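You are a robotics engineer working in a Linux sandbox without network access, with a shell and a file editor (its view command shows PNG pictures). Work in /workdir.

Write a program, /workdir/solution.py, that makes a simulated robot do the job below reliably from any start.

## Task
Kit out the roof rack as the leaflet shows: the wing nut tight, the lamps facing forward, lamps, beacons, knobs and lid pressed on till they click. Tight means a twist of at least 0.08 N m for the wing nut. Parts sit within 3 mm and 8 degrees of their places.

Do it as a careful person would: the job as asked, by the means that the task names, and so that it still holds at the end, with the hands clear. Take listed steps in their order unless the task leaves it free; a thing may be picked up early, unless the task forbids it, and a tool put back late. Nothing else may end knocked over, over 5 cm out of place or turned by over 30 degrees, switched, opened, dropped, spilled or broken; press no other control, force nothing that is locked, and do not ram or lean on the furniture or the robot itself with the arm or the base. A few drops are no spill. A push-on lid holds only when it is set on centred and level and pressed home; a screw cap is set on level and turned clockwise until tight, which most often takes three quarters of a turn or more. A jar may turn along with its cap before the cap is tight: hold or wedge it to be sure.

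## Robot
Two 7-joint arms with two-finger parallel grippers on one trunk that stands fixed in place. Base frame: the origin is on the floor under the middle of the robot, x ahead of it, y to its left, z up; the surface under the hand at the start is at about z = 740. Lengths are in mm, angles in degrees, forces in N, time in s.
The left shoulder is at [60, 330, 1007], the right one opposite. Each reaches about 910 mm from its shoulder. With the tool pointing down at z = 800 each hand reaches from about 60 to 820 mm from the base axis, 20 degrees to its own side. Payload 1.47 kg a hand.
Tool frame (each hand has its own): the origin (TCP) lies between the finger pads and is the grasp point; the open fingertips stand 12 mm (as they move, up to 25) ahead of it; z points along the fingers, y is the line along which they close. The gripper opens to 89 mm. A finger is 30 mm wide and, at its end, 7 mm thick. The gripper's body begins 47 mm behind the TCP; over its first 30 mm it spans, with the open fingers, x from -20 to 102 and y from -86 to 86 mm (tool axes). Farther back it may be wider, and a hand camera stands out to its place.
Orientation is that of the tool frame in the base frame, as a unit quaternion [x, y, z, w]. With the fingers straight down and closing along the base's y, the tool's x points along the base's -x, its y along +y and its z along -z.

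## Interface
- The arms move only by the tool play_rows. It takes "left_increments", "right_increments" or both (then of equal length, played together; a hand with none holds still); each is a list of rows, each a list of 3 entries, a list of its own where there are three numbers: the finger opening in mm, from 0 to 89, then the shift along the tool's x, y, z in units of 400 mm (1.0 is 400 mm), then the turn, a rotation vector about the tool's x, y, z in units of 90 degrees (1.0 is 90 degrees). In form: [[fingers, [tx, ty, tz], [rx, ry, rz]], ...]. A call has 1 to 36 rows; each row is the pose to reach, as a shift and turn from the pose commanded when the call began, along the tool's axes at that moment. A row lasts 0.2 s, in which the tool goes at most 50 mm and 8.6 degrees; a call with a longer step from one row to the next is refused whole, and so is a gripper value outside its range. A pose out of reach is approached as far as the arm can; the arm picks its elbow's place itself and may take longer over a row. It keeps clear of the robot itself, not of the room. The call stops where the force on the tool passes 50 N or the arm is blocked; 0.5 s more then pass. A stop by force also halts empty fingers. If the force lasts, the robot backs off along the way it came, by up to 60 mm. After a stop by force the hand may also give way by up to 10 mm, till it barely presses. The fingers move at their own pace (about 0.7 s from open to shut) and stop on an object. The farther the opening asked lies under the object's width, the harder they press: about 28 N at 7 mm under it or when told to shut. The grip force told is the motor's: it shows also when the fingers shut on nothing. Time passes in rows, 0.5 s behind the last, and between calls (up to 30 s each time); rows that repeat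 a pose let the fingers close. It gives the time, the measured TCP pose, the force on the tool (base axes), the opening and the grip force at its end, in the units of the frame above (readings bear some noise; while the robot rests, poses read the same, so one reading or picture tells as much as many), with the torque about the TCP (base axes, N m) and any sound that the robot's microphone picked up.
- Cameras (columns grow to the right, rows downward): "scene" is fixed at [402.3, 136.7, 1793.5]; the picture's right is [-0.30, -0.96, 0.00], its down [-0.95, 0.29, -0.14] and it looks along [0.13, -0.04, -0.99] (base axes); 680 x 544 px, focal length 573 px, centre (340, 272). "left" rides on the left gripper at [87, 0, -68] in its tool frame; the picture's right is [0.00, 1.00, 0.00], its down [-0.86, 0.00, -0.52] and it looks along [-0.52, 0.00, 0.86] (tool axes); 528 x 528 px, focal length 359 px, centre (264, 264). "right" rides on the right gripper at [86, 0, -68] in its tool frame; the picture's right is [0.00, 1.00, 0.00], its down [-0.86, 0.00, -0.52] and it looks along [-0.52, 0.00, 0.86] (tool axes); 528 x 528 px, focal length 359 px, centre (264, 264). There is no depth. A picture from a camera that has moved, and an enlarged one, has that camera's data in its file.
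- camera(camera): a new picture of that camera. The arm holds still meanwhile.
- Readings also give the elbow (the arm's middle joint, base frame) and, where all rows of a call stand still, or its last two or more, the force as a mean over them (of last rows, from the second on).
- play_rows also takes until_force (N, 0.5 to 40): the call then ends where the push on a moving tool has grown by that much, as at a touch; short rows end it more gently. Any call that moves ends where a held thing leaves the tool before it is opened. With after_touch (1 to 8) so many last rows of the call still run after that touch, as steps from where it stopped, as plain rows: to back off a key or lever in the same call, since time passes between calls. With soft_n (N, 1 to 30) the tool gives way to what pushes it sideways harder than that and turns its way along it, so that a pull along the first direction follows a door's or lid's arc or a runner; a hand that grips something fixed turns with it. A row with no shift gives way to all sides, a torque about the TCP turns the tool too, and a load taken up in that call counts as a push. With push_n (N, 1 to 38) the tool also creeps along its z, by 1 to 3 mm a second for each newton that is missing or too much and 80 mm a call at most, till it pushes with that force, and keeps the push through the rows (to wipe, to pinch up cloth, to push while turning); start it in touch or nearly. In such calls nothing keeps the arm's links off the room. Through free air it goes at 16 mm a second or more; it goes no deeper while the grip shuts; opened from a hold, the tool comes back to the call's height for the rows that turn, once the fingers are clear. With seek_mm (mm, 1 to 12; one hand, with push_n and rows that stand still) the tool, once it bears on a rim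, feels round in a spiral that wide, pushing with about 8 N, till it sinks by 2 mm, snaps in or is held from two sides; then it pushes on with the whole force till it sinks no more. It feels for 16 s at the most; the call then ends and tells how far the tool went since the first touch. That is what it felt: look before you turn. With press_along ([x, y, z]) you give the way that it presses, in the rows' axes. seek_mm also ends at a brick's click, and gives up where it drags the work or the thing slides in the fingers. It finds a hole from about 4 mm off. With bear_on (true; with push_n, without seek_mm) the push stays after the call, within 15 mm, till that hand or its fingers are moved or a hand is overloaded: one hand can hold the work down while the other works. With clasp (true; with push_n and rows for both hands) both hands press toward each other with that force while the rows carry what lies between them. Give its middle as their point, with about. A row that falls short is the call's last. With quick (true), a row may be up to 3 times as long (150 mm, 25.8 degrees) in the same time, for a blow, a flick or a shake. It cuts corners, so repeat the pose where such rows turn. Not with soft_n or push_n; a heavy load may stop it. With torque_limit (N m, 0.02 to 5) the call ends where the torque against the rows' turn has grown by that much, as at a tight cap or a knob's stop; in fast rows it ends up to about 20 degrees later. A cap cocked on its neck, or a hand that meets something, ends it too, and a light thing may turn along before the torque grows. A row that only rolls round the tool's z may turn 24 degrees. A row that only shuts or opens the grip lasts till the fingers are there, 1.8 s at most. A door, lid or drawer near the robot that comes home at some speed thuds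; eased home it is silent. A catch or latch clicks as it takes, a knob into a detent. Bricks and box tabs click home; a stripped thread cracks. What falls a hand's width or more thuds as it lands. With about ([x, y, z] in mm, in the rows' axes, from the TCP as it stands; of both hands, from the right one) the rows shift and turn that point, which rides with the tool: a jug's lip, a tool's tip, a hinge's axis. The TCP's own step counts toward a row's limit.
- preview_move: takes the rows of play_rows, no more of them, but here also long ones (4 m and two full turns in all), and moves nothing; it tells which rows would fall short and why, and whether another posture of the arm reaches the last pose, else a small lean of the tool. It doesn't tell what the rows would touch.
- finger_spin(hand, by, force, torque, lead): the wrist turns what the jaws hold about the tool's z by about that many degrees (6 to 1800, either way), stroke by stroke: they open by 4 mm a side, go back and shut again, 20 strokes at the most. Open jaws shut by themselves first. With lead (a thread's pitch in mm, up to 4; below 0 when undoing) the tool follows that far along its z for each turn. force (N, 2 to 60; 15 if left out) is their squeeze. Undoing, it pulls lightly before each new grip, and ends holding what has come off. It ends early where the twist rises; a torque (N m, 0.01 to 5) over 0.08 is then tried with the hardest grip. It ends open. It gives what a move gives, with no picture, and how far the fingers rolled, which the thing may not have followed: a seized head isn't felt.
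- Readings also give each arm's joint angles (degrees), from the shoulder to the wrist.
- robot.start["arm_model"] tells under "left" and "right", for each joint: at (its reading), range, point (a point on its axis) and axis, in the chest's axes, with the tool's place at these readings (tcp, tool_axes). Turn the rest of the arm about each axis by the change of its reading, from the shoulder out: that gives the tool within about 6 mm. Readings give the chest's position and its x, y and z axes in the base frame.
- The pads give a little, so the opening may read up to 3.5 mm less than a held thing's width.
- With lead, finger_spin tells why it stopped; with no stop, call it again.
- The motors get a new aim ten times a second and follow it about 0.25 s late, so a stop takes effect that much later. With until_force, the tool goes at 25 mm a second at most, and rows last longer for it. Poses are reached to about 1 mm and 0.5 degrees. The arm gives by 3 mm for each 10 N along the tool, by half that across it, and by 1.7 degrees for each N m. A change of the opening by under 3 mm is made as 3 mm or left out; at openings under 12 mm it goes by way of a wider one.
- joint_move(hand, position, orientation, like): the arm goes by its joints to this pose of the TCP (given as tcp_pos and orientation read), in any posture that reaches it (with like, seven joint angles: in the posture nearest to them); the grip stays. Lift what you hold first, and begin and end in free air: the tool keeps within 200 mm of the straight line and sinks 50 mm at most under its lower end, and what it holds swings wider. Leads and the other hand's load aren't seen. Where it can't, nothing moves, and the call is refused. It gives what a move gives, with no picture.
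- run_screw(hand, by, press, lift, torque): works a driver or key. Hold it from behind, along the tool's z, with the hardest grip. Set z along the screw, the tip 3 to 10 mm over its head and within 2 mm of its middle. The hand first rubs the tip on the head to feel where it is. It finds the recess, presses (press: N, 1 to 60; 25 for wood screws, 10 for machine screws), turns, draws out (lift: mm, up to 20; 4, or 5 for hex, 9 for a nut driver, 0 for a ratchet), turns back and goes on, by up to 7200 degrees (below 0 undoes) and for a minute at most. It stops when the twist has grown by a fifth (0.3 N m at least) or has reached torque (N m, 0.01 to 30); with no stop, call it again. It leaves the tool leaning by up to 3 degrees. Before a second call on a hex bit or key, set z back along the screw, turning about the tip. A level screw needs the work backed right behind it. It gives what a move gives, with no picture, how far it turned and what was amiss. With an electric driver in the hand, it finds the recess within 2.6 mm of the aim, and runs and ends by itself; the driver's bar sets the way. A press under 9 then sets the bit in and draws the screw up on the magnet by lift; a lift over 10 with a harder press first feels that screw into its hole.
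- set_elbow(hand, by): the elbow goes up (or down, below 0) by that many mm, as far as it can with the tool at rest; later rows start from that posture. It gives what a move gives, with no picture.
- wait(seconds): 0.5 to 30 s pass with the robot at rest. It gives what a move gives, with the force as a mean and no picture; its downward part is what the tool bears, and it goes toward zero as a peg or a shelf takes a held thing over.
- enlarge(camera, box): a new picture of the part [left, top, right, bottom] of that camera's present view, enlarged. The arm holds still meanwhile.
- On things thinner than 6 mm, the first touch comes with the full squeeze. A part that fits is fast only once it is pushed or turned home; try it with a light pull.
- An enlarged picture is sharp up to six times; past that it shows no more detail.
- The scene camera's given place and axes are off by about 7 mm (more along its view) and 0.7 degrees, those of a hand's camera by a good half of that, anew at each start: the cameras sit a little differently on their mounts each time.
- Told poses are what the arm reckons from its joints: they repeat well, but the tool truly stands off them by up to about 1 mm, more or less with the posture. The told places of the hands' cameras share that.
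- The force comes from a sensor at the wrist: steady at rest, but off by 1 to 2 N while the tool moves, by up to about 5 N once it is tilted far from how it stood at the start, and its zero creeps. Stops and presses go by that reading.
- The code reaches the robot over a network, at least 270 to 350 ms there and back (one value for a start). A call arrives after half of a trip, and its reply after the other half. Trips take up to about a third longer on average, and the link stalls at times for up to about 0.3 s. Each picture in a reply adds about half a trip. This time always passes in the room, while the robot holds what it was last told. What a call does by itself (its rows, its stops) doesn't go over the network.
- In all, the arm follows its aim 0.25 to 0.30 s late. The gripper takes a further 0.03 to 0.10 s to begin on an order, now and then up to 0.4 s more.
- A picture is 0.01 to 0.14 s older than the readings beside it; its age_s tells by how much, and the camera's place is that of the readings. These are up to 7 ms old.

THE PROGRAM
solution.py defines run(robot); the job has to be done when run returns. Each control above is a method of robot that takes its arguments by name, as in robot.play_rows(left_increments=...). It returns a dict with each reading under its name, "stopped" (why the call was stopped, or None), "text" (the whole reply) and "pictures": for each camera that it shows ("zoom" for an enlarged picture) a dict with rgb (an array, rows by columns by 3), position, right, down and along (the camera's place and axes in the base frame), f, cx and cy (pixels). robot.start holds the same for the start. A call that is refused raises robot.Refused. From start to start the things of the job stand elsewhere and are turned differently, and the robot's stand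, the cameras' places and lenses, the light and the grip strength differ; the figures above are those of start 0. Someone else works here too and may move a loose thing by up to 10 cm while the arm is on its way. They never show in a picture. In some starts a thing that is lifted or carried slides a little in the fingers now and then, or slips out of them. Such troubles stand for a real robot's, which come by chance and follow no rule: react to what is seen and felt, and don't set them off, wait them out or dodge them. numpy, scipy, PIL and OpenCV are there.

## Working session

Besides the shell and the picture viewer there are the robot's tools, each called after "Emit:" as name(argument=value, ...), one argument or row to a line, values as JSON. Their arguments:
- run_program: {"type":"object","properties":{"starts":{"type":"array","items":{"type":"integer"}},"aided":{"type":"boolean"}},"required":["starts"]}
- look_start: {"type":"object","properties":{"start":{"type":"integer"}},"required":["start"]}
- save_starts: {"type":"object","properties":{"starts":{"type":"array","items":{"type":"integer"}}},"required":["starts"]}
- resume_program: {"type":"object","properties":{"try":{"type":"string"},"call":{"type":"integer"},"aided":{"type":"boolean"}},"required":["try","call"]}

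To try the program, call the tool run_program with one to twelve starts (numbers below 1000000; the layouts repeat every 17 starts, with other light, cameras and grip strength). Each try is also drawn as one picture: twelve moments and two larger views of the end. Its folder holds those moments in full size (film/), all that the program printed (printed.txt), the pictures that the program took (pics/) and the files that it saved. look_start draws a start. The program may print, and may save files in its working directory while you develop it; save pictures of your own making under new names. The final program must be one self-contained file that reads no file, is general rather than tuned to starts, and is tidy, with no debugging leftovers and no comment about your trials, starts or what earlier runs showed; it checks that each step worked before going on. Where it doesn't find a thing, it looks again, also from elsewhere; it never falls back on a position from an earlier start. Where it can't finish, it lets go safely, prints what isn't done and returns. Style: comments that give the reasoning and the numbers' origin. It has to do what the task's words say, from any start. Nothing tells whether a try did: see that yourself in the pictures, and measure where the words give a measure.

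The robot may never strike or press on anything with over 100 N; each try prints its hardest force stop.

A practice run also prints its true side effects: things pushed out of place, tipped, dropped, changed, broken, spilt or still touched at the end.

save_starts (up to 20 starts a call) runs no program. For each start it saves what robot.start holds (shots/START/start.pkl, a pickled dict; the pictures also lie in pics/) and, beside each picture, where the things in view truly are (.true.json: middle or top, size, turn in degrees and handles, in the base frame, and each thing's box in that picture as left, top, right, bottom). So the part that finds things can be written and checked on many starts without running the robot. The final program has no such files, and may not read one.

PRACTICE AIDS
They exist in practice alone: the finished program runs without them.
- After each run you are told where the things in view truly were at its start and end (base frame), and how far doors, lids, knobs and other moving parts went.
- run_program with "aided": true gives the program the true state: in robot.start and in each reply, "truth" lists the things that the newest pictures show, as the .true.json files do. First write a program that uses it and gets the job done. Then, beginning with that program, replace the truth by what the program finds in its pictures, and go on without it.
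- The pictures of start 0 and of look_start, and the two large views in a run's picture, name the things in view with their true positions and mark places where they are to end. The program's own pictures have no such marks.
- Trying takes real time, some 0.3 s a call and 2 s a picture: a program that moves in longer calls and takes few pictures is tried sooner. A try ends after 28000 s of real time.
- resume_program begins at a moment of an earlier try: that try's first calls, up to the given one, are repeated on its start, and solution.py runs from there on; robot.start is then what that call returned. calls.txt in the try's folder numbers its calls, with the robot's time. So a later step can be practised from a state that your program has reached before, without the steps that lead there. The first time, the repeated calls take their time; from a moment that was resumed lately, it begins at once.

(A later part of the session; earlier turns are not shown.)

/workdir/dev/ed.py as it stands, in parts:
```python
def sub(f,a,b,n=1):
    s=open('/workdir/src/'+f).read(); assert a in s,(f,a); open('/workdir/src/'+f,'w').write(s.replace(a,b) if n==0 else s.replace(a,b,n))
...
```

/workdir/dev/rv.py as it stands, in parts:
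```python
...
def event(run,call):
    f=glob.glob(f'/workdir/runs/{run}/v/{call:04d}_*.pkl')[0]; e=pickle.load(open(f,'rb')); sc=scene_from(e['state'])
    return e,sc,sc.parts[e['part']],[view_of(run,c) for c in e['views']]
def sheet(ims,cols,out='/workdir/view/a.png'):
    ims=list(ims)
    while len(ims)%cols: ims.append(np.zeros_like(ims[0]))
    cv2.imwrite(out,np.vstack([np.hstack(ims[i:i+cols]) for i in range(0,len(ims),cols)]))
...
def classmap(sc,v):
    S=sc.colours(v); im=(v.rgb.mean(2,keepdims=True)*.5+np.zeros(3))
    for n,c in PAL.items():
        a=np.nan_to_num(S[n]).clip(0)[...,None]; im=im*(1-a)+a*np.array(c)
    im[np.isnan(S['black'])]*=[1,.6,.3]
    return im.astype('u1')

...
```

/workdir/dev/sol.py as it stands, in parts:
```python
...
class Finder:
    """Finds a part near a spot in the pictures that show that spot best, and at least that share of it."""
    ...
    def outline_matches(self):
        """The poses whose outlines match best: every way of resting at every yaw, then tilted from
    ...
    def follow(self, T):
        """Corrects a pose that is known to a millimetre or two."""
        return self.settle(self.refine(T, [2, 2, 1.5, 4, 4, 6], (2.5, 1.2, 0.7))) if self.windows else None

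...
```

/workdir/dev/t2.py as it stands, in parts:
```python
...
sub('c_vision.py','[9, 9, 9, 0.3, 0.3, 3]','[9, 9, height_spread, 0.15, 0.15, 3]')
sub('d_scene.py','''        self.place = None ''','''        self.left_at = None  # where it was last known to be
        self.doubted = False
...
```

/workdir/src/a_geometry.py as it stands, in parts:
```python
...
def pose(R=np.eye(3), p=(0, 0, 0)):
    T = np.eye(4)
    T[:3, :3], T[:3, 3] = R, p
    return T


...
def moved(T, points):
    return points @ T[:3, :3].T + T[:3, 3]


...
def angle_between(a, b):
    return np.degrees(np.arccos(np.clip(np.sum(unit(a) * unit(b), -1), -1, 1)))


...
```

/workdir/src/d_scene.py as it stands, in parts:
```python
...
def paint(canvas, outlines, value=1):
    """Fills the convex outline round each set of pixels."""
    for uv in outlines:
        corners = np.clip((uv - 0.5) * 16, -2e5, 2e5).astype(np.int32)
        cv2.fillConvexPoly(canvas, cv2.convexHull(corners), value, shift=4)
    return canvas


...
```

```bash
cd /workdir; cat src/i_job.py dev/hooks.py dev/rv.py dev/rf.py solution.py
```

```text
# ---------------------------------------------------------------------------------------------
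# The job.
# ---------------------------------------------------------------------------------------------

# A step of the leaflet: the part, its place on the rack (x and y, height, yaw), how it is made
# fast, and at what heights over that place it meets its pin or frame and comes to rest by itself.
Step = collections.namedtuple('Step', 'kind at height yaw fixing lead rest')
LADDER_PLACE = tuple(np.mean(LADDER_PINS, 0))
STEPS = ([Step(WHEEL, STUD, 0, 0, None, 41, 0), Step(NUT, STUD, 30, 0, 'screw', 11, 5.6),
          Step(LADDER, LADDER_PLACE, 7, 0, None, 20, 0), Step(LADDER, LADDER_PLACE, 13, 0, None, 14, 0)]
         + [Step(KNOB, at, 19, 0, 'press', 8, 2) for at in LADDER_PINS]
         + [Step(BEACON, at, 13, 0, 'press', 6.3, 2) for at in POSTS]
         + [Step(COOLER, COOLER_FRAME, 0, 90, None, 6.2, 0), Step(LID, COOLER_FRAME, 20, 90, 'press', 6, 2),
            Step(EXTINGUISHER, SMALL_RING, 0, -90, None, 9, 0), Step(BOTTLE, BIG_RING, 0, 0, None, 9, 0)]
         + [Step(can, at, 0, -90, None, 7, 0) for can, at in zip(CANS, CAN_FRAMES)]
         + [Step(LAMP, at, BAR, 0, 'press', 7.2, 2) for at in LAMP_PINS])


def place_of(step):
    return shift(*step.at, step.height) @ turn(Z, step.yaw)


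class Job:
    def __init__(self, robot):
        self.eyes = Eyes(robot)
        self.arms = self.eyes.arms
        self.shunned = []    # tool poses at which something went wrong
        self.done = []       # (step, part)

    @property
    def scene(self):
        return self.eyes.scene

    @staticmethod
    def way_out(tool, width, part, T):
        """How far the hand has to back off till its fingers are 10 mm over the part."""
        tips = moved(tool, hand_points(width, min(width + PICK_PLAY, 89))[0])
        return moved(T, part.kind.shape.corners)[:, 2].max() - tips[:, 2].min() + 10

    def take(self, part, move):
        """Takes a part, after a last look from right above it."""
        arm, tool = move.arm, move.start @ move.grip
        way = self.way_out(tool, move.width, part, move.start)
        self.eyes.travel(arm, backed_off(tool, way + 10), 89)
        view = arm.picture(moved(move.start, part.kind.shape.corners), 8)
        found = Finder(self.scene, part, [view], part.middle, least=0).confirm(move.start)
        show('hover', part, [view], found, move.start)  # DEV
        if found is None:
            raise Stuck(f'the {part.kind.name} is no longer where it was')
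        tool = found.pose @ move.grip
        # The fingers take 0.7 s to come in, so four rows pass before the hand goes down.
        over = backed_off(tool, way)
        arm.play([*paced(np.array([arm.tool, over]), 5), *[over] * 3], move.width + PICK_PLAY)
        stopped = arm.move(tool, 5, until_force=6)
        if not stopped:
            arm.grip(move.width - 8)
        if stopped or not move.width - 4 < arm.gap < move.width + 2.5:
            self.shunned.append((arm.side, tool))
            arm.grip(move.width + PICK_PLAY)
            arm.move(backed_off(tool, way), 8)
            raise Stuck(f'the {part.kind.name} did not come between the fingers')
        part.left_at, part.pose, part.place, part.fast = part.middle, None, None, False
        # The pads centre and square the part, but leave it where it is along them.
        held = inverse(move.grip)
        held[[0, 2], 3] += moved(inverse(arm.tool), tool[:3, 3])[[0, 2]]
        arm.load = Load(part, held, move.width, tool)
        arm.move(backed_off(tool, way), 8)

    def let_go(self, arm, play):
        """Opens the fingers by that much and backs off."""
        (part, held, width, _), arm.load = arm.load, None
        part.pose = arm.tool @ held
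        arm.grip(width + play)
        arm.move(backed_off(arm.tool, self.way_out(arm.tool, width, part, part.pose)), 8)

    def look_in_hand(self, arm):
        """Looks how the load sits in the fingers. Returns its pose."""
        part, held, _, taken = arm.load
        view = arm.picture(moved(arm.tool @ held, part.kind.shape.corners), 12)
        finder = Finder(self.scene, part, [view], moved(view.tool @ held, part.kind.shape.middle), least=0)
        found = finder.in_hand(view.tool, held, -taken[2, :3])
        show('held', part, [view], found, view.tool @ held)  # DEV
        arm.load = arm.load._replace(held=inverse(view.tool) @ found.pose)
        return found.pose

    def set_down(self, arm, end):
        """Puts the load down on the board."""
        self.eyes.travel(arm, raised(end @ inverse(arm.load.held), 25))
        self.look_in_hand(arm)
        tool = end @ inverse(arm.load.held)
        if not arm.move(raised(tool, 6), 5, until_force=4):
            arm.move(raised(tool, -3), 1, until_force=2.5)
        note('set down', (arm.tool - tool)[:3, 3])  # DEV
        self.let_go(arm, PICK_PLAY)

    def mount(self, arm, place, step):
        """Puts the load in its place, given in the rack's frame, and makes it fast."""
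        part = arm.load.part
        self.eyes.travel(arm, raised(self.scene.rack @ place @ inverse(arm.load.held), step.lead + 12))
        self.look_in_hand(arm)
        end = level_pose(self.eyes.glance(arm) @ place)
        checkpoint(self)  # DEV

        def caught():
            """Whether the part still stands on the pin or rim; its chamfer takes up 1 mm."""
            note('high', six(inverse(end) @ arm.tool @ arm.load.held))  # DEV
            return (arm.tool @ arm.load.held - end)[2, 3] > (step.lead - 1 + step.rest) / 2

        tool, arm.sounds = end @ inverse(arm.load.held), []
        # The joints have some play, so the aim is corrected once more just over the pin.
        if not arm.move(raised(tool, step.lead + 3), 3, until_force=4):
            arm.move(raised(tool, -6), 2, until_force=4)
        if caught():
            arm.push(10)
        if caught():
            self.look_in_hand(arm)
        if caught():
            arm.push(9, 2, seek_mm=3)
        if caught():
            raise Stuck(f'the {part.kind.name} did not find its place')
        # Past about 14 N, a part slides in the fingers.
        if step.fixing == 'press' and not arm.clicked():
            arm.push(12)
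            caught()  # DEV
        part.fast = arm.clicked()
        note('mounted', part.kind.name, part.fast)  # DEV
        self.let_go(arm, RELEASE_PLAY)

    def over(self, part, height, gaps, sweep=0):
        """The arm and the tool pose that bring the fingertips to that height on a part's axis, as
        upright as may be, with room to roll the hand clockwise by the sweep."""
        room, spot, options = Room(self.scene, part), moved(part.pose, height * Z), []
        rolls = np.array([turn(Z, roll) for roll in np.linspace(0, sweep, sweep // 20 + 1)])
        for arm, lean in itertools.product(self.arms, (0, 3, 6, 9, 12)):
            leaning = shift(spot) @ turn(np.cross(spot - arm.chain.shoulder, Z), lean)
            for yaw in range(0, 360, 30):
                tools = leaning @ turn(Z, yaw_of(self.scene.rack) + yaw) @ DOWN @ shift(0, 0, -fingertip(gaps[0])) @ rolls
                price = np.mean(arm.chain.strain(tools, room) + room.crowding(tools, *gaps))
                if np.abs(np.diff(arm.chain.solve(tools)[0][:, 6])).max(initial=0) < 1:
                    options.append((price + lean + (arm is not self.eyes.working), arm, tools[0]))
        price, arm, tool = min(options, key=lambda option: option[0])
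        if not np.isfinite(price):
            raise Stuck(f'no hand reaches the top of the {part.kind.name}')
        return arm, tool

    def screw(self, part):
        """Turns the nut by its wings, which stand loosely between the fingertips: that forgives a
        hand that is off the stud's axis or leans. The thread is 6 turns long, with a pitch of 1 mm."""
        slot, clear = 12, 42
        # The hub is 8.6 mm high and the wings 15.7.
        arm, start = self.over(part, 10.3, (slot, clear), 178)
        roll = (yaw_of(start @ DOWN) - yaw_of(part.pose)) % 180
        self.eyes.travel(arm, raised(start @ turn(Z, roll), 25), clear)
        start = self.eyes.glance(arm, part) @ inverse(self.scene.rack) @ start
        for stroke in range(20):
            if arm.move(start @ turn(Z, roll), 5, until_force=5):
                raise Stuck('the fingers met something beside the wing nut')
            arm.grip(slot)
            free = arm.torque[2]
            stopped = arm.play([start @ turn(Z, r) for r in np.linspace(roll, 180, 24)[1:]], torque_limit=0.15)
            twist = free - arm.torque[2]
            note('stroke', stroke, twist, stopped)  # DEV
            if stopped:
                arm.play([arm.tool] * 4)
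                twist = -arm.torque[2]
                arm.play([arm.tool @ turn(Z, -8)] * 4)
                twist += arm.torque[2]
                note('twist', twist)  # DEV
            arm.grip(clear)
            if stopped:
                part.fast = twist > 0.1
                break
            arm.play([arm.tool @ turn(Z, -r) for r in np.linspace(0, 178, 9)[1:]])
            start, roll = raised(start, -0.5 * (180 - roll) / 180 * (stroke < 12)), 0
        arm.move(raised(arm.tool, 25), 8)

    def press(self, part):
        """Presses a part home with the shut fingertips."""
        arm, tool = self.over(part, part.kind.height, (0, 0))
        self.eyes.travel(arm, raised(tool, 15), 0)
        arm.sounds = []
        if arm.move(raised(tool, -3), 2, until_force=4):
            for newtons in 15, 22, 29, 36:
                if not arm.clicked():
                    arm.push(newtons)
        part.fast = arm.clicked()
        note('pressed', part.fast, (arm.tool - tool)[:3, 3])  # DEV
        arm.move(raised(tool, 20), 8)

    def height_on_place(self, part, step):
        """How high a part stands over its place, or None unless it is square on its pin or frame."""
        goal = self.scene.rack @ place_of(step)
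        off = min((inverse(goal) @ T for T in alike(part.kind, part.pose)), key=lambda T: np.linalg.norm(rotation_vector(T)))
        note('home?', part.kind.name, six(off))  # DEV
        turned = angle_between(off[:3, 2], Z) if part.kind.fold == 0 or part.kind is NUT else np.linalg.norm(rotation_vector(off))
        return off[2, 3] if np.hypot(*off[:2, 3]) < 2.5 and turned < 6 else None

    def recover(self):
        """Puts down what a hand still holds, where it was taken, and lifts the hand."""
        arm = self.eyes.working
        if arm.load:
            with contextlib.suppress(Stuck):
                arm.move(raised(arm.tool, 45), 8)
                self.eyes.travel(arm, backed_off(arm.load.taken, 40))
                arm.move(arm.load.taken, 3, until_force=3)
                self.let_go(arm, PICK_PLAY)
        arm.move(raised(arm.tool, 30), 10)

    def do(self, step):
        loose = [part for part in self.scene.parts if part.kind is step.kind and part.place is None]
        part = loose[0]
        for _ in range(7):
            try:
                checkpoint(self)  # DEV
                if self.scene.rack_doubted:
                    self.eyes.find_rack_again()
                self.eyes.locate(part)
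                height = self.height_on_place(part, step)
                if height is not None and height < 2.5 and (part.fast or not step.fixing):
                    part.place = place_of(step) @ turn(Z, (part.kind is NUT) * yaw_of(inverse(self.scene.rack) @ part.pose))
                    return
                if height is not None and height < step.lead - 2 and step.fixing:
                    self.screw(part) if step.fixing == 'screw' else self.press(part)
                    continue
                for other in self.scene.others(part):
                    if other.doubted:
                        self.eyes.locate(other)
                rack = self.scene.rack
                move, last = Planner(self.scene, self.arms, part, self.shunned).plan(rack @ place_of(step))
                note('move', part.kind.name, move.arm.side, move.price, move.width, last, six(move.start @ move.grip), six(move.end @ move.grip))  # DEV
                self.take(part, move)
                if last:
                    self.mount(move.arm, inverse(rack) @ move.end, step)
                else:
                    self.set_down(move.arm, move.end)
            except Stuck as trouble:
                print(trouble)
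                note('TROUBLE', trouble)  # DEV
                troubled(trouble)  # DEV
                self.recover()
        raise Stuck(f'the {step.kind.name} would not go in its place')
# dev hooks, exec'd into the solution's namespace by solution.py
import pickle, sys, os, time, re
np.set_printoptions(precision=2,suppress=True,linewidth=200)
LOGF=None; CALLS=[0]; NV=[0]; T0=time.time(); NOW=[0]
def six(T): return np.r_[T[:3,3],rotation_vector(T)]
def tidy(x):
    return round(float(x),2) if isinstance(x,(float,np.floating)) else type(x)(map(tidy,x)) if type(x) in (tuple,list) else x
def note(*a):
    global LOGF
    if LOGF is None: LOGF=open('log.txt','a',buffering=1)
    print(f'#{CALLS[0]} t{NOW[0]:.0f} r{time.time()-T0:.0f}',*map(tidy,a),file=LOGF)
def trace(arm,reply):
    NOW[0]=reply['t']
    extra=[l for l in reply['text'].split('\n') if l and not re.match(r"\s*(left_|right_|chest|t: |left joints|right joints|stopped)",l)]
    note('   .',arm.side[0],arm.tool[:3,3].round(1),'tilt',(arm.tool[:2,2]*57.3).round(1),'gap',arm.gap,*(['J',np.degrees(arm.joints).round().astype(int)] if VERBOSE else []),'F',arm.force,'M',np.round(arm.torque,3).tolist(),(reply['stopped'] or '').split('; the commanded')[0],' / '.join(extra)[:400])
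def keep(arm,view,picture):
    NV[0]+=1; view.n=NV[0]; view.call=CALLS[0]
    os.makedirs('v',exist_ok=True)
    meta={k:v for k,v in picture.items() if k!='rgb'}
    pickle.dump(dict(meta=meta,png=cv2.imencode('.png',picture['rgb'])[1],gap=arm.gap,side=arm.side,mount=arm.lens.mount,grey=arm.lens.grey,offset=arm.lens.offset,truth=TRUTH[0],load=arm.load and (JOB[0].scene.parts.index(arm.load[0]),*arm.load[1:]),state=JOB[0].scene and scene_state(JOB[0].scene)),open(f'v/{CALLS[0]:04d}.pkl','wb'))
TRUTH=[None]; VERBOSE=False
def overlay(view,items,gamma=.6):
    im=(255*(view.rgb[...,::-1]/255.)**gamma).astype('u1').copy()
    for shape,T,c in items:
        C=inverse(view.pose)@T
        for u,v in view.project(moved(C,shape.points[shape.showing(inverse(C)[:3,3])]))-.5:
            if abs(u)<5000 and abs(v)<5000: cv2.circle(im,(int(u*16),int(v*16)),24,c,-1,cv2.LINE_AA,4)
    return im
def show(tag,part,views,found,before=None):
    os.makedirs('o',exist_ok=True); sh=part.kind.shape
    d=''
    if found is not None and before is not None:
        ax=pose(views[0].tool[:3,:3] if tag=='held' else np.eye(3),moved(before,sh.middle)); d=six(inverse(ax)@found.pose@inverse(before)@ax)
    tr=''
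    if found is not None and TRUTH[0]:
        t=min(TRUTH[0],key=lambda t:np.linalg.norm(moved(found.pose,sh.middle)-t.get('centre',[0,0,0]))); tr=(t['name'],(moved(found.pose,sh.middle)-t['centre']).round(1).tolist(),t.get('tilt'),t.get('yaw'))
    note(tag,part.kind.name,[v.call for v in views],'none' if found is None else f'{moved(found.pose,sh.middle)} tilt {angle_between(found.pose[:3,2],Z):.1f} yaw {np.degrees(np.arctan2(found.pose[1,0],found.pose[0,0])):.0f} c{found.colour:.2f} e{found.edges:.2f}',d,tr)
    for v in views:
        im=cv2.resize(overlay(v,([(sh,before,(0,0,255))] if before is not None else [])+([(sh,found.pose,(0,255,0))] if found is not None else [])),(352,352),interpolation=cv2.INTER_AREA)
        cv2.putText(im,f'{v.call} {tag}',(4,16),0,.55,(255,255,0),2); cv2.imwrite(f'o/{v.call:04d}_{tag}.jpg',im)
    sc=JOB[0].scene if JOB[0] else None
    if sc: pickle.dump(dict(tag=tag,part=sc.parts.index(part),views=[v.call for v in views],before=before,found=found and tuple(found),state=scene_state(sc)),open(f'v/{CALLS[0]:04d}_{tag}.pkl','wb'))
JOB=[None]
def scene_state(sc): return dict(rack=sc.rack,station=sc.station,leaflet=sc.leaflet,parts=[{k:v for k,v in p.__dict__.items() if k!='kind'} for p in sc.parts])
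def scene_from(st):
    sc=Scene(st.get('station',st['rack']),None); sc.leaflet=st['leaflet']
    for p,d in zip(sc.parts,st['parts']): p.__dict__.update(d)
    sc.move_rack(st['rack'])
    return sc
class Proxy:
    def __init__(s,r): s._r=r; s.start=r.start; s.Refused=r.Refused
    def __getattr__(s,n):
        f=getattr(s._r,n)
        def g(**k):
            CALLS[0]+=1
            r=f(**k)
            if r.get('truth'): TRUTH[0]=r['truth']
            return r
        return g
def checkpoint(job,name=None):
    sc=job.scene; name=name or str(CALLS[0])
    if not os.path.exists('cp_start.pkl'): pickle.dump(START[0],open('cp_start.pkl','wb'))
    st=dict(calls=CALLS[0],scene=scene_state(sc),working=job.arms.index(job.eyes.working),
        arms=[dict({k:v for k,v in a.__dict__.items() if k not in('robot','chain','lens','load','heard')},mount=a.lens.mount,grey=a.lens.grey,offset=a.lens.offset,load=a.load and (sc.parts.index(a.load[0]),*a.load[1:])) for a in job.arms])
    pickle.dump(st,open(f'cp_{name}.pkl','wb'))
START=[None]
def begin(robot,cp=None):
    r=Proxy(robot)
    if cp is None:
        START[0]={k:v for k,v in robot.start.items()}; job=Job(r)
    else:
        st=pickle.load(open(cp,'rb')); st['start']=st.get('start') or pickle.load(open(os.path.dirname(cp)+'/cp_start.pkl','rb')); CALLS[0]=st['calls']; r.start=START[0]=st['start']; job=Job(r)
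        job.eyes.scene=scene_from(st['scene']); job.eyes.working=job.arms[st['working']]
        for a,d in zip(job.arms,st['arms']):
            a.lens.mount,a.lens.grey,a.lens.offset,l=d.pop('mount'),d.pop('grey'),d.pop('offset',np.zeros(3)),d.pop('load'); a.__dict__.update(d); a.load=l and Load(job.scene.parts[l[0]],*l[1:])
    JOB[0]=job
    return job
TROUBLES=[]; MAXT=2
class Skip(Exception): pass
def troubled(t):
    TROUBLES.append(str(t))
    if len(TROUBLES)>MAXT or 'nowhere' in str(t) or 'no hand' in str(t) or 'no spot' in str(t):
        JOB[0].recover(); raise Skip(str(t))
def steps(job,ks):
    import traceback
    for k in ks:
        TROUBLES.clear(); note('=== STEP',k,STEPS[k].kind.name)
        try: job.do(STEPS[k])
        except (Skip,Stuck) as e: note('=== SKIPPED',k,e); print('skipped',k,e)
        except Exception: note('=== CRASH',traceback.format_exc()); print('crash',k); job.recover()
    checkpoint(job)
import sys,glob,pickle
exec(open('/workdir/dev/sol.py').read()); exec(open('/workdir/dev/hooks.py').read())
def note(*a): print(*a)
def view_of(run,call,cp=None):
    d=pickle.load(open(f'/workdir/runs/{run}/v/{call:04d}.pkl','rb')); lens=Lens(); lens.mount,lens.grey,lens.offset=d['mount'],d['grey'],d.get('offset',np.zeros(3))
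    if cp: a=cp['arms'][d['side']=='right']; lens.mount,lens.grey=a['mount'],a['grey']; lens.offset=a.get('offset',np.zeros(3))
    v=View(dict(d['meta'],rgb=cv2.imdecode(d['png'],1)),lens,d['gap']); v.call=call; v.side=d['side']; v.truth=d['truth']; v.d=d; return v
def calls(run): return sorted(int(f[-8:-4]) for f in glob.glob(f'/workdir/runs/{run}/v/????.pkl'))
def load_cp(run,name):
    st=pickle.load(open(f'/workdir/runs/{run}/cp_{name}.pkl','rb')); st['start']=st.get('start') or pickle.load(open(f'/workdir/runs/{run}/cp_start.pkl','rb')); return st
def trace(*a): pass
def event(run,call):
    f=glob.glob(f'/workdir/runs/{run}/v/{call:04d}_*.pkl')[0]; e=pickle.load(open(f,'rb')); sc=scene_from(e['state'])
    return e,sc,sc.parts[e['part']],[view_of(run,c) for c in e['views']]
def sheet(ims,cols,out='/workdir/view/a.png'):
    ims=list(ims)
    while len(ims)%cols: ims.append(np.zeros_like(ims[0]))
    cv2.imwrite(out,np.vstack([np.hstack(ims[i:i+cols]) for i in range(0,len(ims),cols)]))
PAL=dict(red=(0,0,255),orange=(0,128,255),yellow=(0,255,255),green=(0,255,0),teal=(200,200,0),blue=(255,0,0),black=(255,0,255),white=(255,255,255))
def classmap(sc,v):
    S=sc.colours(v); im=(v.rgb.mean(2,keepdims=True)*.5+np.zeros(3))
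    for n,c in PAL.items():
        a=np.nan_to_num(S[n]).clip(0)[...,None]; im=im*(1-a)+a*np.array(c)
    im[np.isnan(S['black'])]*=[1,.6,.3]
    return im.astype('u1')

def refit(run,call):
    """repeats a logged fit with the present code; returns tag, found, overlay pictures"""
    e,sc,part,V=event(run,call); tag=e['tag']
    if tag=='look':
        spot=part.middle; f=Finder(sc,part,V,spot,least=0).best(part.pose); before=part.pose
    elif tag=='hover':
        before=e['before']; f=Finder(sc,part,V,moved(before,part.kind.shape.middle),least=0).confirm(before)
    else:
        before=e['before']; v=V[0]; l=v.d['load']; v.load=Load(part,*l[1:])
        f=Finder(sc,part,V,moved(before,part.kind.shape.middle),least=0).in_hand(v.tool,inverse(v.tool)@before,-v.load.taken[2,:3])
    sh=part.kind.shape; tr=''
    if f is not None and V[-1].truth:
        t=min(V[-1].truth,key=lambda t:np.linalg.norm(moved(f.pose,sh.middle)-t.get('centre',[0,0,0]))); tr=(t['name'][-8:],(moved(f.pose,sh.middle)-t['centre']).round(1).tolist(),t.get('tilt'),t.get('yaw'))
    old=e['found']
    txt=f'{run} {call} {tag} {part.kind.name} '+('none' if f is None else f'tilt {angle_between(f.pose[:3,2],Z):.1f} yaw {yaw_of(f.pose):.0f} c{f.colour:.2f} e{f.edges:.2f} cr{credit(f):.2f} {tr} '+('was none' if old is None else f'moved {moved(f.pose,sh.middle)-moved(old[0],sh.middle)}'))
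    ims=[cv2.resize(overlay(v,[(sh,before,(0,0,255))]+([(sh,f.pose,(0,255,0))] if f is not None else [])),(352,352),interpolation=cv2.INTER_AREA) for v in V]
    for im,v in zip(ims,V): cv2.putText(im,f'{v.call} {tag}',(4,16),0,.55,(255,255,0),2)
    return txt,f,ims
def events(run): return sorted(int(f.split('/')[-1][:4]) for f in glob.glob(f'/workdir/runs/{run}/v/????_*.pkl'))
# rf.py RUN:c1,c2,lo-hi ... : refit logged events offline
import sys; sys.path.insert(0,'/workdir/dev')
from rv import *
ims=[]
for a in sys.argv[1:]:
    run,r=a.split(':')
    for part in r.split(','):
        lo,hi=map(int,(part.split('-')*2)[:2])
        for c in events(run):
            if lo<=c<=hi:
                t=time.time(); txt,f,im=refit(run,c); print(txt,f'{time.time()-t:.1f}s'); ims+=im
if len(ims)>12: ims=[cv2.resize(i,(264,264),interpolation=cv2.INTER_AREA) for i in ims]
sheet(ims,min(len(ims),4 if len(ims)<=12 else 6))
exec(open('/workdir/dev/sol.py').read()); exec(open('/workdir/dev/hooks.py').read())
def trace(*a): pass
def run(robot):
    job=begin(robot,'/workdir/runs/012_start0/cp_wheel.pkl')
    arm=job.arms[0]; sc=job.scene; R=arm.robot
    T=shift(560,90,830)@turn(Z,90)@DOWN
    job.eyes.travel(arm,T,44)
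    def state(tag,cmd):
        a=arm.tool.copy()
        v=arm.picture()
        rack=fit_rack([v],[sc.veil(v)],sc.rack,[1.5,1.5,.6,.1,.1,.5],(2.5,1.2,.7))[0]
        arm.read(R.wait(seconds=1)); b=arm.tool
        true=sc.rack@inverse(rack)@v.tool
        note(tag,'read',a[:3,3]-cmd,'pic',v.tool[:3,3]-cmd,'later',b[:3,3]-cmd,'true',true[:3,3]-cmd)
    cmd=T[:3,3].copy(); state('start',cmd)
    for d,n,o in [((0,0,-10),2,{}),((0,0,10),2,{}),((0,0,-10),2,dict(until_force=4)),((0,0,10),2,{}),((0,0,-10),5,dict(until_force=4)),((.7,0,0),1,{}),((-.7,0,0),1,{}),((0,.7,0),1,{}),((0,-.7,0),1,{}),((3,0,0),1,{}),((-3,0,0),1,{}),((0,0,10),2,{}),((0,0,0),2,{})]:
        v=T[:3,:3].T@np.array(d,float)
        arm.read(R.play_rows(left_increments=[[44,list(v*(k+1)/n/400),[0,0,0]] for k in range(n)],**o)); cmd=cmd+d
        state(f'{d} {n} {len(o)}',cmd)
```

View /workdir/start0/pics/000_scene.png

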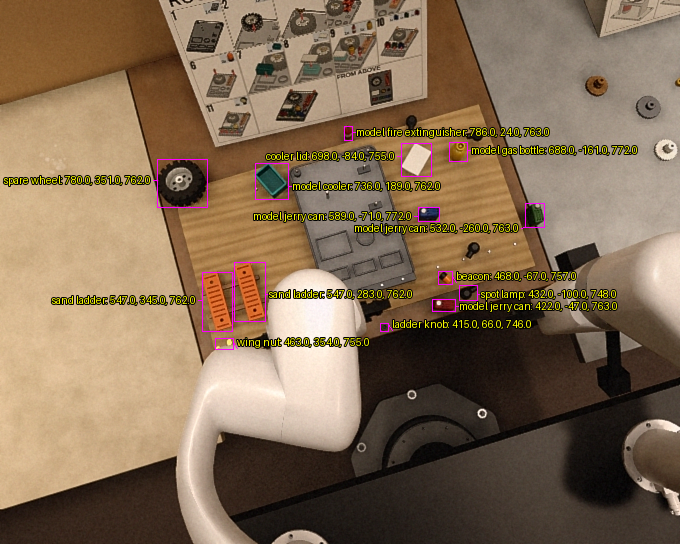

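```bash
cd /workdir; cat build.sh dev/det.py dev/plan.py dev/lg.sh dev/om.py dev/data.py dev/ed.py; ls runs; ls /tmp/det*.pkl; nproc; free -g; df -h . | tail -1
```

```text
#!/bin/bash
cd /workdir; cat src/*.py > dev/sol.py; grep -v '# DEV$' dev/sol.py > dev/final.py
from data import *
NAMES={'wheel':'spare wheel','cooler':'model cooler','lid':'cooler lid','sand ladder':'sand ladder','gas bottle':'model gas bottle','extinguisher':'model fire extinguisher','beacon':'beacon','wing nut':'wing nut','lamp':'spot lamp','knob':'ladder knob'}
def scene_of(s):
    V,T,o=views(s)
    for h in('left','right'):
        vs=[v for v in V if v.h==h]; c=[]
        for v in vs:
            P=moved(v.rack,box(np.arange(5,105,5),np.arange(-30,70,5),[0])); uv=v.pixels(P); ok=(uv>2).all(1)&(uv<526).all(1)&~v.behind_jaws(moved(inverse(v.pose),P))
            c.append(v.smooth[uv[ok,1].astype(int),uv[ok,0].astype(int)])
        vs[0].lens.grey=np.median(np.vstack(c),0)
    rack=o@shift(0,0.5,-0.4)
    return V,T,o,Scene(rack,find_leaflet(V,rack))
if __name__=='__main__':
  for s in map(int,sys.argv[1:]):
    t0=time.time(); V,T,o,sc=scene_of(s)
    r=find_rack(V,740); print(s,'rack',six(inverse(o)@r),'leaflet',moved(inverse(o),sc.leaflet[0])[[0,4]].mean(0))
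    out=[]
    for p in sc.parts:
        LOG.clear(); ok=sc.search(p,V); cs=','.join('%.2f'%f.colour for n,f in LOG)
        if not ok: out.append(f'{p.kind.name} MISSING {cs}'); continue
        c=[x for x in T if x['name']==NAMES.get(p.kind.name,'model jerry can')]
        x=min(c,key=lambda x:np.linalg.norm(p.middle-x['centre'])) if c else None
        q=max(f.colour for n,f in LOG)
        d=np.linalg.norm(p.middle-x['centre']) if x else 999
        tilt=angle_between(p.pose[:3,2],Z)
        bad=(d>5 or abs(tilt-x['tilt'])>15) if x else True
        if d>20 and p.kind in(LAMP,): bad=False
        if bad or q<.5 or (len(LOG)>1 and p.kind not in (LAMP,KNOB,BEACON)): out.append(f"{p.kind.name} d{d:.1f} tilt {tilt:.0f}/{x['tilt'] if x else ''} q{cs}")
    print('  ',round(time.time()-t0),'s',' | '.join(out),flush=True)
    pickle.dump([p.pose for p in sc.parts],open(f'/tmp/det{s}.pkl','wb'))
from det import *
class R: pass
def setup(s):
    V,T,o,sc=scene_of(s)
    for p,P in zip(sc.parts,pickle.load(open(f'/tmp/det{s}.pkl','rb'))): p.pose=P
    r=R(); r.start=pickle.load(open(f'/workdir/shots/{s%17}/start.pkl','rb'))
    return sc,[Arm(r,h) for h in('left','right')]
GO=[(WHEEL,STUD,0,0),(NUT,STUD,41,0),(LADDER,(53,-52),7,0),(LADDER,(53,-52),13,0),(KNOB,LADDER_PINS[0],19,0),(KNOB,LADDER_PINS[1],19,0),(BEACON,POSTS[0],13,0),(BEACON,POSTS[1],13,0),
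(COOLER,COOLER_FRAME,0,90),(LID,COOLER_FRAME,20,90),(EXTINGUISHER,SMALL_RING,0,-90),(BOTTLE,BIG_RING,0,0)]+[(c,a,0,-90) for c,a in zip(CANS,CAN_FRAMES)]+[(LAMP,a,12.8,0) for a in LAMP_PINS]
if __name__=='__main__':
  for s in map(int,sys.argv[1:]):
    sc,arms=setup(s); print('==',s,sc.rack[:2,3]); done=[]
    for kind,at,z,yaw in GO:
        c=[p for p in sc.parts if p.kind is kind and p not in done]; p=c[0]; done.append(p)
        goal=sc.rack@shift(*at,z)@turn(Z,yaw); out=f'{kind.name}'; t0=time.time()
        if p.pose is not None:
          out+=f' {p.middle[:2].round()} t{angle_between(p.pose[:3,2],Z):.0f}:'
          for k in range(4):
            try: m,fin=Planner(sc,arms,p,[]).plan(goal)
            except Stuck as e: out+=' STUCK '+str(e); break
            a,b=m.start@m.grip,m.end@m.grip
            out+=f' [{m.arm.side[0]} {m.price:.0f} w{m.width:.0f} {angle_between(a[:3,2],-Z):.0f}>{angle_between(b[:3,2],-Z):.0f}'
            if fin: out+=']'; break
            rest=min(kind.rests,key=lambda r:angle_between(r,m.end[2,:3])); sh=angle_between(rest,m.end[2,:3])
            out+=f" {'up' if rest[2]==1 else 'lay'}{sh:.0f}]"
            P=about(moved(m.end,kind.shape.middle),swing(m.end[:3,:3]@rest,Z))@m.end; p.pose=shift(0,0,sc.rack[2,3]+BOARD-moved(P,kind.shape.corners)[:,2].min())@P
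        p.pose=goal@shift(0,0,-11*(kind is NUT)); p.place=goal
        print(out,f'{time.time()-t0:.0f}s',flush=True)
#!/bin/bash
# lg.sh run lo hi [all]
if [ -z "$4" ]; then awk -F'[# ]' -v a=$2 -v b=$3 '$2>=a && $2<=b' /workdir/runs/$1/log.txt | grep -v '    \. ' | sed 's/ r[0-9]* / /; s/  */ /g; s/\[ /[/g' | cut -c1-${W:-200}
else awk -F'[# ]' -v a=$2 -v b=$3 '$2>=a && $2<=b' /workdir/runs/$1/log.txt | sed 's/ r[0-9]* / /; s/  */ /g; s/\[ /[/g; s/stopped in row/STOP/; s/ (\(left\|right\) hand)//; s/the force on the tool changed by as much as was asked/touch/' | cut -c1-${W:-220}; fi
import sys,glob,cv2,numpy as np
# om.py run_dir lo hi [cols] : montage of overlay pictures
fs=[]
for a in sys.argv[1:]:
    d,r=a.split(':'); 
    for part in r.split(','):
        lo,hi=(part.split('-')+[part])[:2] if '-' in part else (part,part)
        fs+=[f for f in sorted(glob.glob(f'/workdir/runs/{d}/o/*.jpg')) if int(lo)<=int(f.split('/')[-1][:4])<=int(hi)]
ims=[cv2.imread(f) for f in fs]; c=min(4 if len(ims)<=12 else 6,len(ims))
if c==6: ims=[cv2.resize(i,(264,264),interpolation=cv2.INTER_AREA) for i in ims]
while len(ims)%c: ims.append(ims[0]*0)
cv2.imwrite('/workdir/view/a.png',np.vstack([np.hstack(ims[i:i+c]) for i in range(0,len(ims),c)]))
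import sys,pickle,glob,time; sys.path.insert(0,'/workdir/dev')
from sol import *
np.set_printoptions(precision=2,suppress=True,linewidth=170)
def load(s): return pickle.load(open(glob.glob(f'/workdir/runs/00[89]_start{s}/log.pkl')[0],'rb'))
def truth(L):
    T={}
    for l in L:
        for t in l['truth'] or []:
            if not any(n==t['name'] and np.linalg.norm(np.subtract(c,t['centre']))<4 for n,c in T): T[t['name'],tuple(t['centre'])]=t
    return list(T.values())
def six(T): return np.r_[T[:3,3],rotation_vector(T)]
def overlay(view,items,zoom=1,gamma=.6):
    im=cv2.resize((255*(view.rgb[...,::-1]/255.)**gamma).astype('u1'),None,fx=zoom,fy=zoom,interpolation=cv2.INTER_CUBIC)
    for shape,T in items:
        C=inverse(view.pose)@T
        for u,v in view.project(moved(C,shape.points[shape.showing(inverse(C)[:3,3])]))*zoom-.5:
            if abs(u)<5000 and abs(v)<5000: cv2.circle(im,(int(u*16),int(v*16)),10,(0,255,0),-1,cv2.LINE_AA,4)
    return im
def sheet(ims,cols,out='/workdir/view/a.png'):
    ims=list(ims)
    while len(ims)%cols: ims.append(np.zeros_like(ims[0]))
    cv2.imwrite(out,np.vstack([np.hstack(ims[i:i+cols]) for i in range(0,len(ims),cols)]))
def views(s):
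    cal=pickle.load(open('/workdir/dev/cal.pkl','rb')); L=load(s); lens={}
    for h in('left','right'): lens[h]=Lens(); lens[h].mount=cal[s,h][0]
    V=[View(l['pic'],lens[l['h']],l['read'][l['h']+'_finger_gap']) for l in L]
    for v,l in zip(V,L): v.rack=cal[s,l['h']][1]; v.h=l['h']
    return V,truth(L),cal[s,'left'][2]
def ortho(v,z,us,vs,frame=None):
    U,W=np.meshgrid(us,vs,indexing='ij'); P=moved(v.rack if frame is None else frame,np.stack([U,W,np.full(U.shape,z)],-1).reshape(-1,3))
    uv=v.pixels(P); im=cv2.remap(v.smooth,(uv-.5).reshape(U.shape+(2,)).astype('f4'),None,cv2.INTER_LINEAR)
    bad=(uv<1).any(1)|(uv>527).any(1)|v.behind_jaws(moved(inverse(v.pose),P))
    im[bad.reshape(U.shape)]=np.nan
    return im
PAL=dict(red=(0,0,255),orange=(0,128,255),yellow=(0,255,255),green=(0,255,0),teal=(200,200,0),blue=(255,0,0),black=(255,0,255),white=(255,255,255))
def classmap(sc,v):
    S=sc.colours(v); im=(v.rgb.mean(2,keepdims=True)*.5+np.zeros(3))
    for n,c in PAL.items():
        a=np.nan_to_num(S[n]).clip(0)[...,None]; im=im*(1-a)+a*np.array(c)
    im[np.isnan(S['red'])]*=[1,.6,.3]
    return im.astype('u1')
def sub(f,a,b,n=1):
    s=open('/workdir/src/'+f).read(); assert a in s,(f,a); open('/workdir/src/'+f,'w').write(s.replace(a,b) if n==0 else s.replace(a,b,n))
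def between(f,a,b,new):
    s=open('/workdir/src/'+f).read(); i=s.index(a); j=s.index(b,i) if b else len(s); open('/workdir/src/'+f,'w').write(s[:i]+new+s[j:])
002_start0
003_start0
004_start0
005_start0
005_start17
006_start0
007_start0
007_start17
008_start102
008_start103
008_start104
008_start105
008_start106
008_start107
008_start108
008_start109
008_start110
009_start111
009_start112
009_start113
009_start114
009_start115
009_start116
009_start117
009_start118
010_start0
011_start0
012_start0
012_start1
012_start2
012_start4
013_start0
014_start0
015_start0
016_start0
017_start0
017_start1
017_start2
017_start4
018_start0
/tmp/det102.pkl
/tmp/det103.pkl
/tmp/det104.pkl
/tmp/det105.pkl
/tmp/det106.pkl
/tmp/det107.pkl
/tmp/det108.pkl
/tmp/det109.pkl
/tmp/det110.pkl
/tmp/det111.pkl
/tmp/det112.pkl
/tmp/det113.pkl
/tmp/det114.pkl
/tmp/det115.pkl
/tmp/det116.pkl
/tmp/det117.pkl
/tmp/det118.pkl
2
               total        used        free      shared  buff/cache   available
Mem:               3           0           3           0           0           3
Swap:              0           0           0
/dev/vda        252G  2.7G   79G   4% /
```

```bash
cd /workdir; export OMP_NUM_THREADS=1 OPENBLAS_NUM_THREADS=1; ./build.sh; python dev/rf.py 017_start1:92,98,109 017_start0:95,145 017_start2:97
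```

```text
017_start1 92 hover lamp none 0.2s
017_start1 98 look lamp tilt 90.0 yaw 143 c0.00 e0.69 cr0.26 ('s bottle', [-35.8, 95.3, -23.9], 0, 123.0) was none 0.6s
017_start1 109 hover lamp none 0.2s
017_start0 95 look sand ladder tilt 11.1 yaw 4 c0.97 e0.59 cr1.04 ('d ladder', [1.9, -1.0, 0.2], 180, 94.0) moved [0. 0. 0.] 0.4s
017_start0 145 look knob tilt 0.0 yaw -0 c0.11 e0.18 cr0.00 ('der knob', [13.9, -13.4, -13.9], 90, -60.0) was none 0.7s
017_start2 97 look lid tilt 0.0 yaw 91 c0.31 e0.56 cr0.32 ('oler lid', [0.7, -1.3, 0.6], 3, 91.0) was none 1.1s
```

View /workdir/view/a.png

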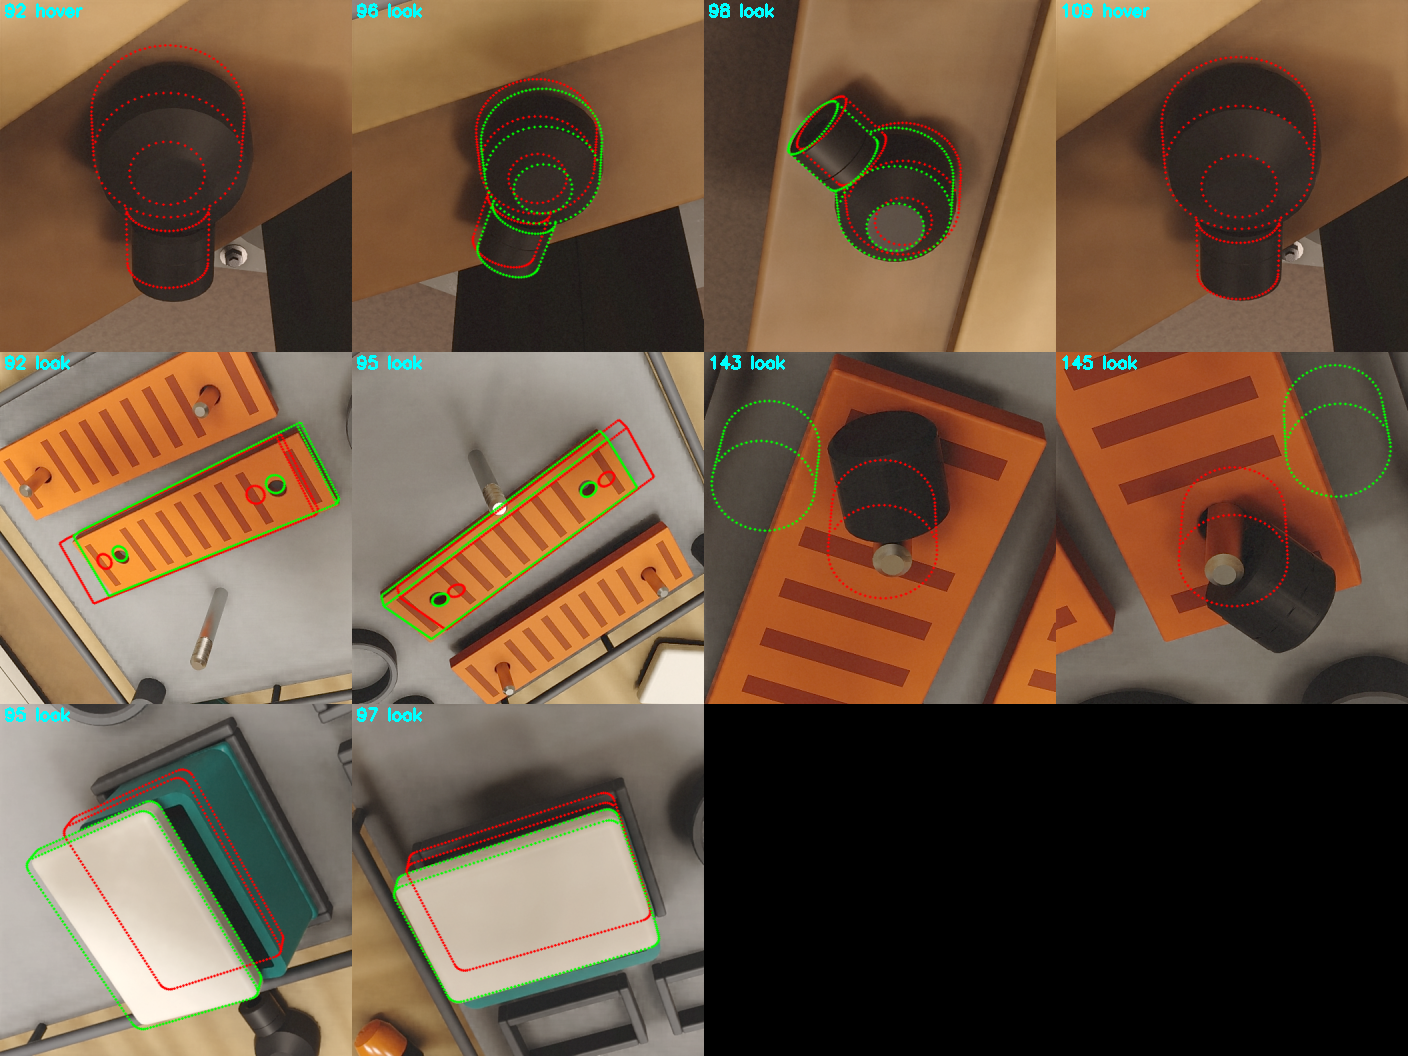

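```bash
cd /workdir; export OMP_NUM_THREADS=1 OPENBLAS_NUM_THREADS=1; cat > /tmp/e.py <<'EOF'
import sys; sys.path.insert(0,'/workdir/dev')
from ed import *
sub('d_scene.py','''        corners = np.clip((uv - 0.5) * 16, -2e5, 2e5).astype(np.int32)
        cv2.fillConvexPoly(canvas, cv2.convexHull(corners), value, shift=4)''','''        corners = ((uv - 0.5) * 16).astype(np.int32)
        cv2.fillConvexPoly(canvas, cv2.convexHull(corners), value, shift=4)''')
EOF
python /tmp/e.py; ./build.sh; cat > /tmp/t.py <<'EOF'
import sys; sys.path.insert(0,'/workdir/dev')
from rv import *
ims=[]
for run,c in (('017_start1',92),('017_start1',98),('017_start0',145),('017_start2',97),('017_start0',95)):
    e,sc,part,V=event(run,c)
    for v in V:
        t=time.time(); m=classmap(sc,v); print(time.time()-t); ims.append(cv2.resize(m,(352,352)))
sheet(ims,4)
e,sc,part,V=event('017_start0',95)
F=Finder(sc,part,V,part.middle,least=0)
for T in F.outline_matches():
    f=F.follow(T); print(moved(T,part.kind.shape.middle),angle_between(T[:3,2],Z),'->',moved(f.pose,part.kind.shape.middle),angle_between(f.pose[:3,2],Z),f[1:])
print([t for t in V[-1].truth if 'ladder' in t['name']])
EOF
python /tmp/t.py
```

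```text
0.13929367065429688
0.14273667335510254
0.11798834800720215
0.11575794219970703
0.11095499992370605
0.10137605667114258
0.09442019462585449
0.08362269401550293
0.0740969181060791
[664.59  59.33 774.05] 2.9999999999999227 -> [665.92  61.   772.18] 11.142004296821874 (np.float64(0.9663723019179691), np.float64(0.590121944776281), np.float64(785.6716943381235))
[{'name': 'sand ladder', 'centre': [664.0, 62.0, 772.0], 'size': [30.0, 104.0, 6.0], 'yaw': 94.0, 'tilt': 180, 'foot_top_z': [769.0, 775.0]}, {'name': 'sand ladder', 'centre': [667.0, 18.0, 780.0], 'size': [30.0, 104.0, 6.0], 'yaw': -90.0, 'tilt': 0, 'foot_top_z': [777.0, 783.0]}, {'name': 'ladder knob', 'centre': [415.0, 66.0, 746.0], 'size': [14.0, 14.0, 12.0], 'yaw': 115.0, 'tilt': 180, 'foot_top_z': [740.0, 752.0]}, {'name': 'ladder knob', 'centre': [499.0, 231.0, 755.0], 'size': [14.0, 14.0, 12.0], 'yaw': 27.0, 'tilt': 0, 'foot_top_z': [749.0, 761.0]}]
```

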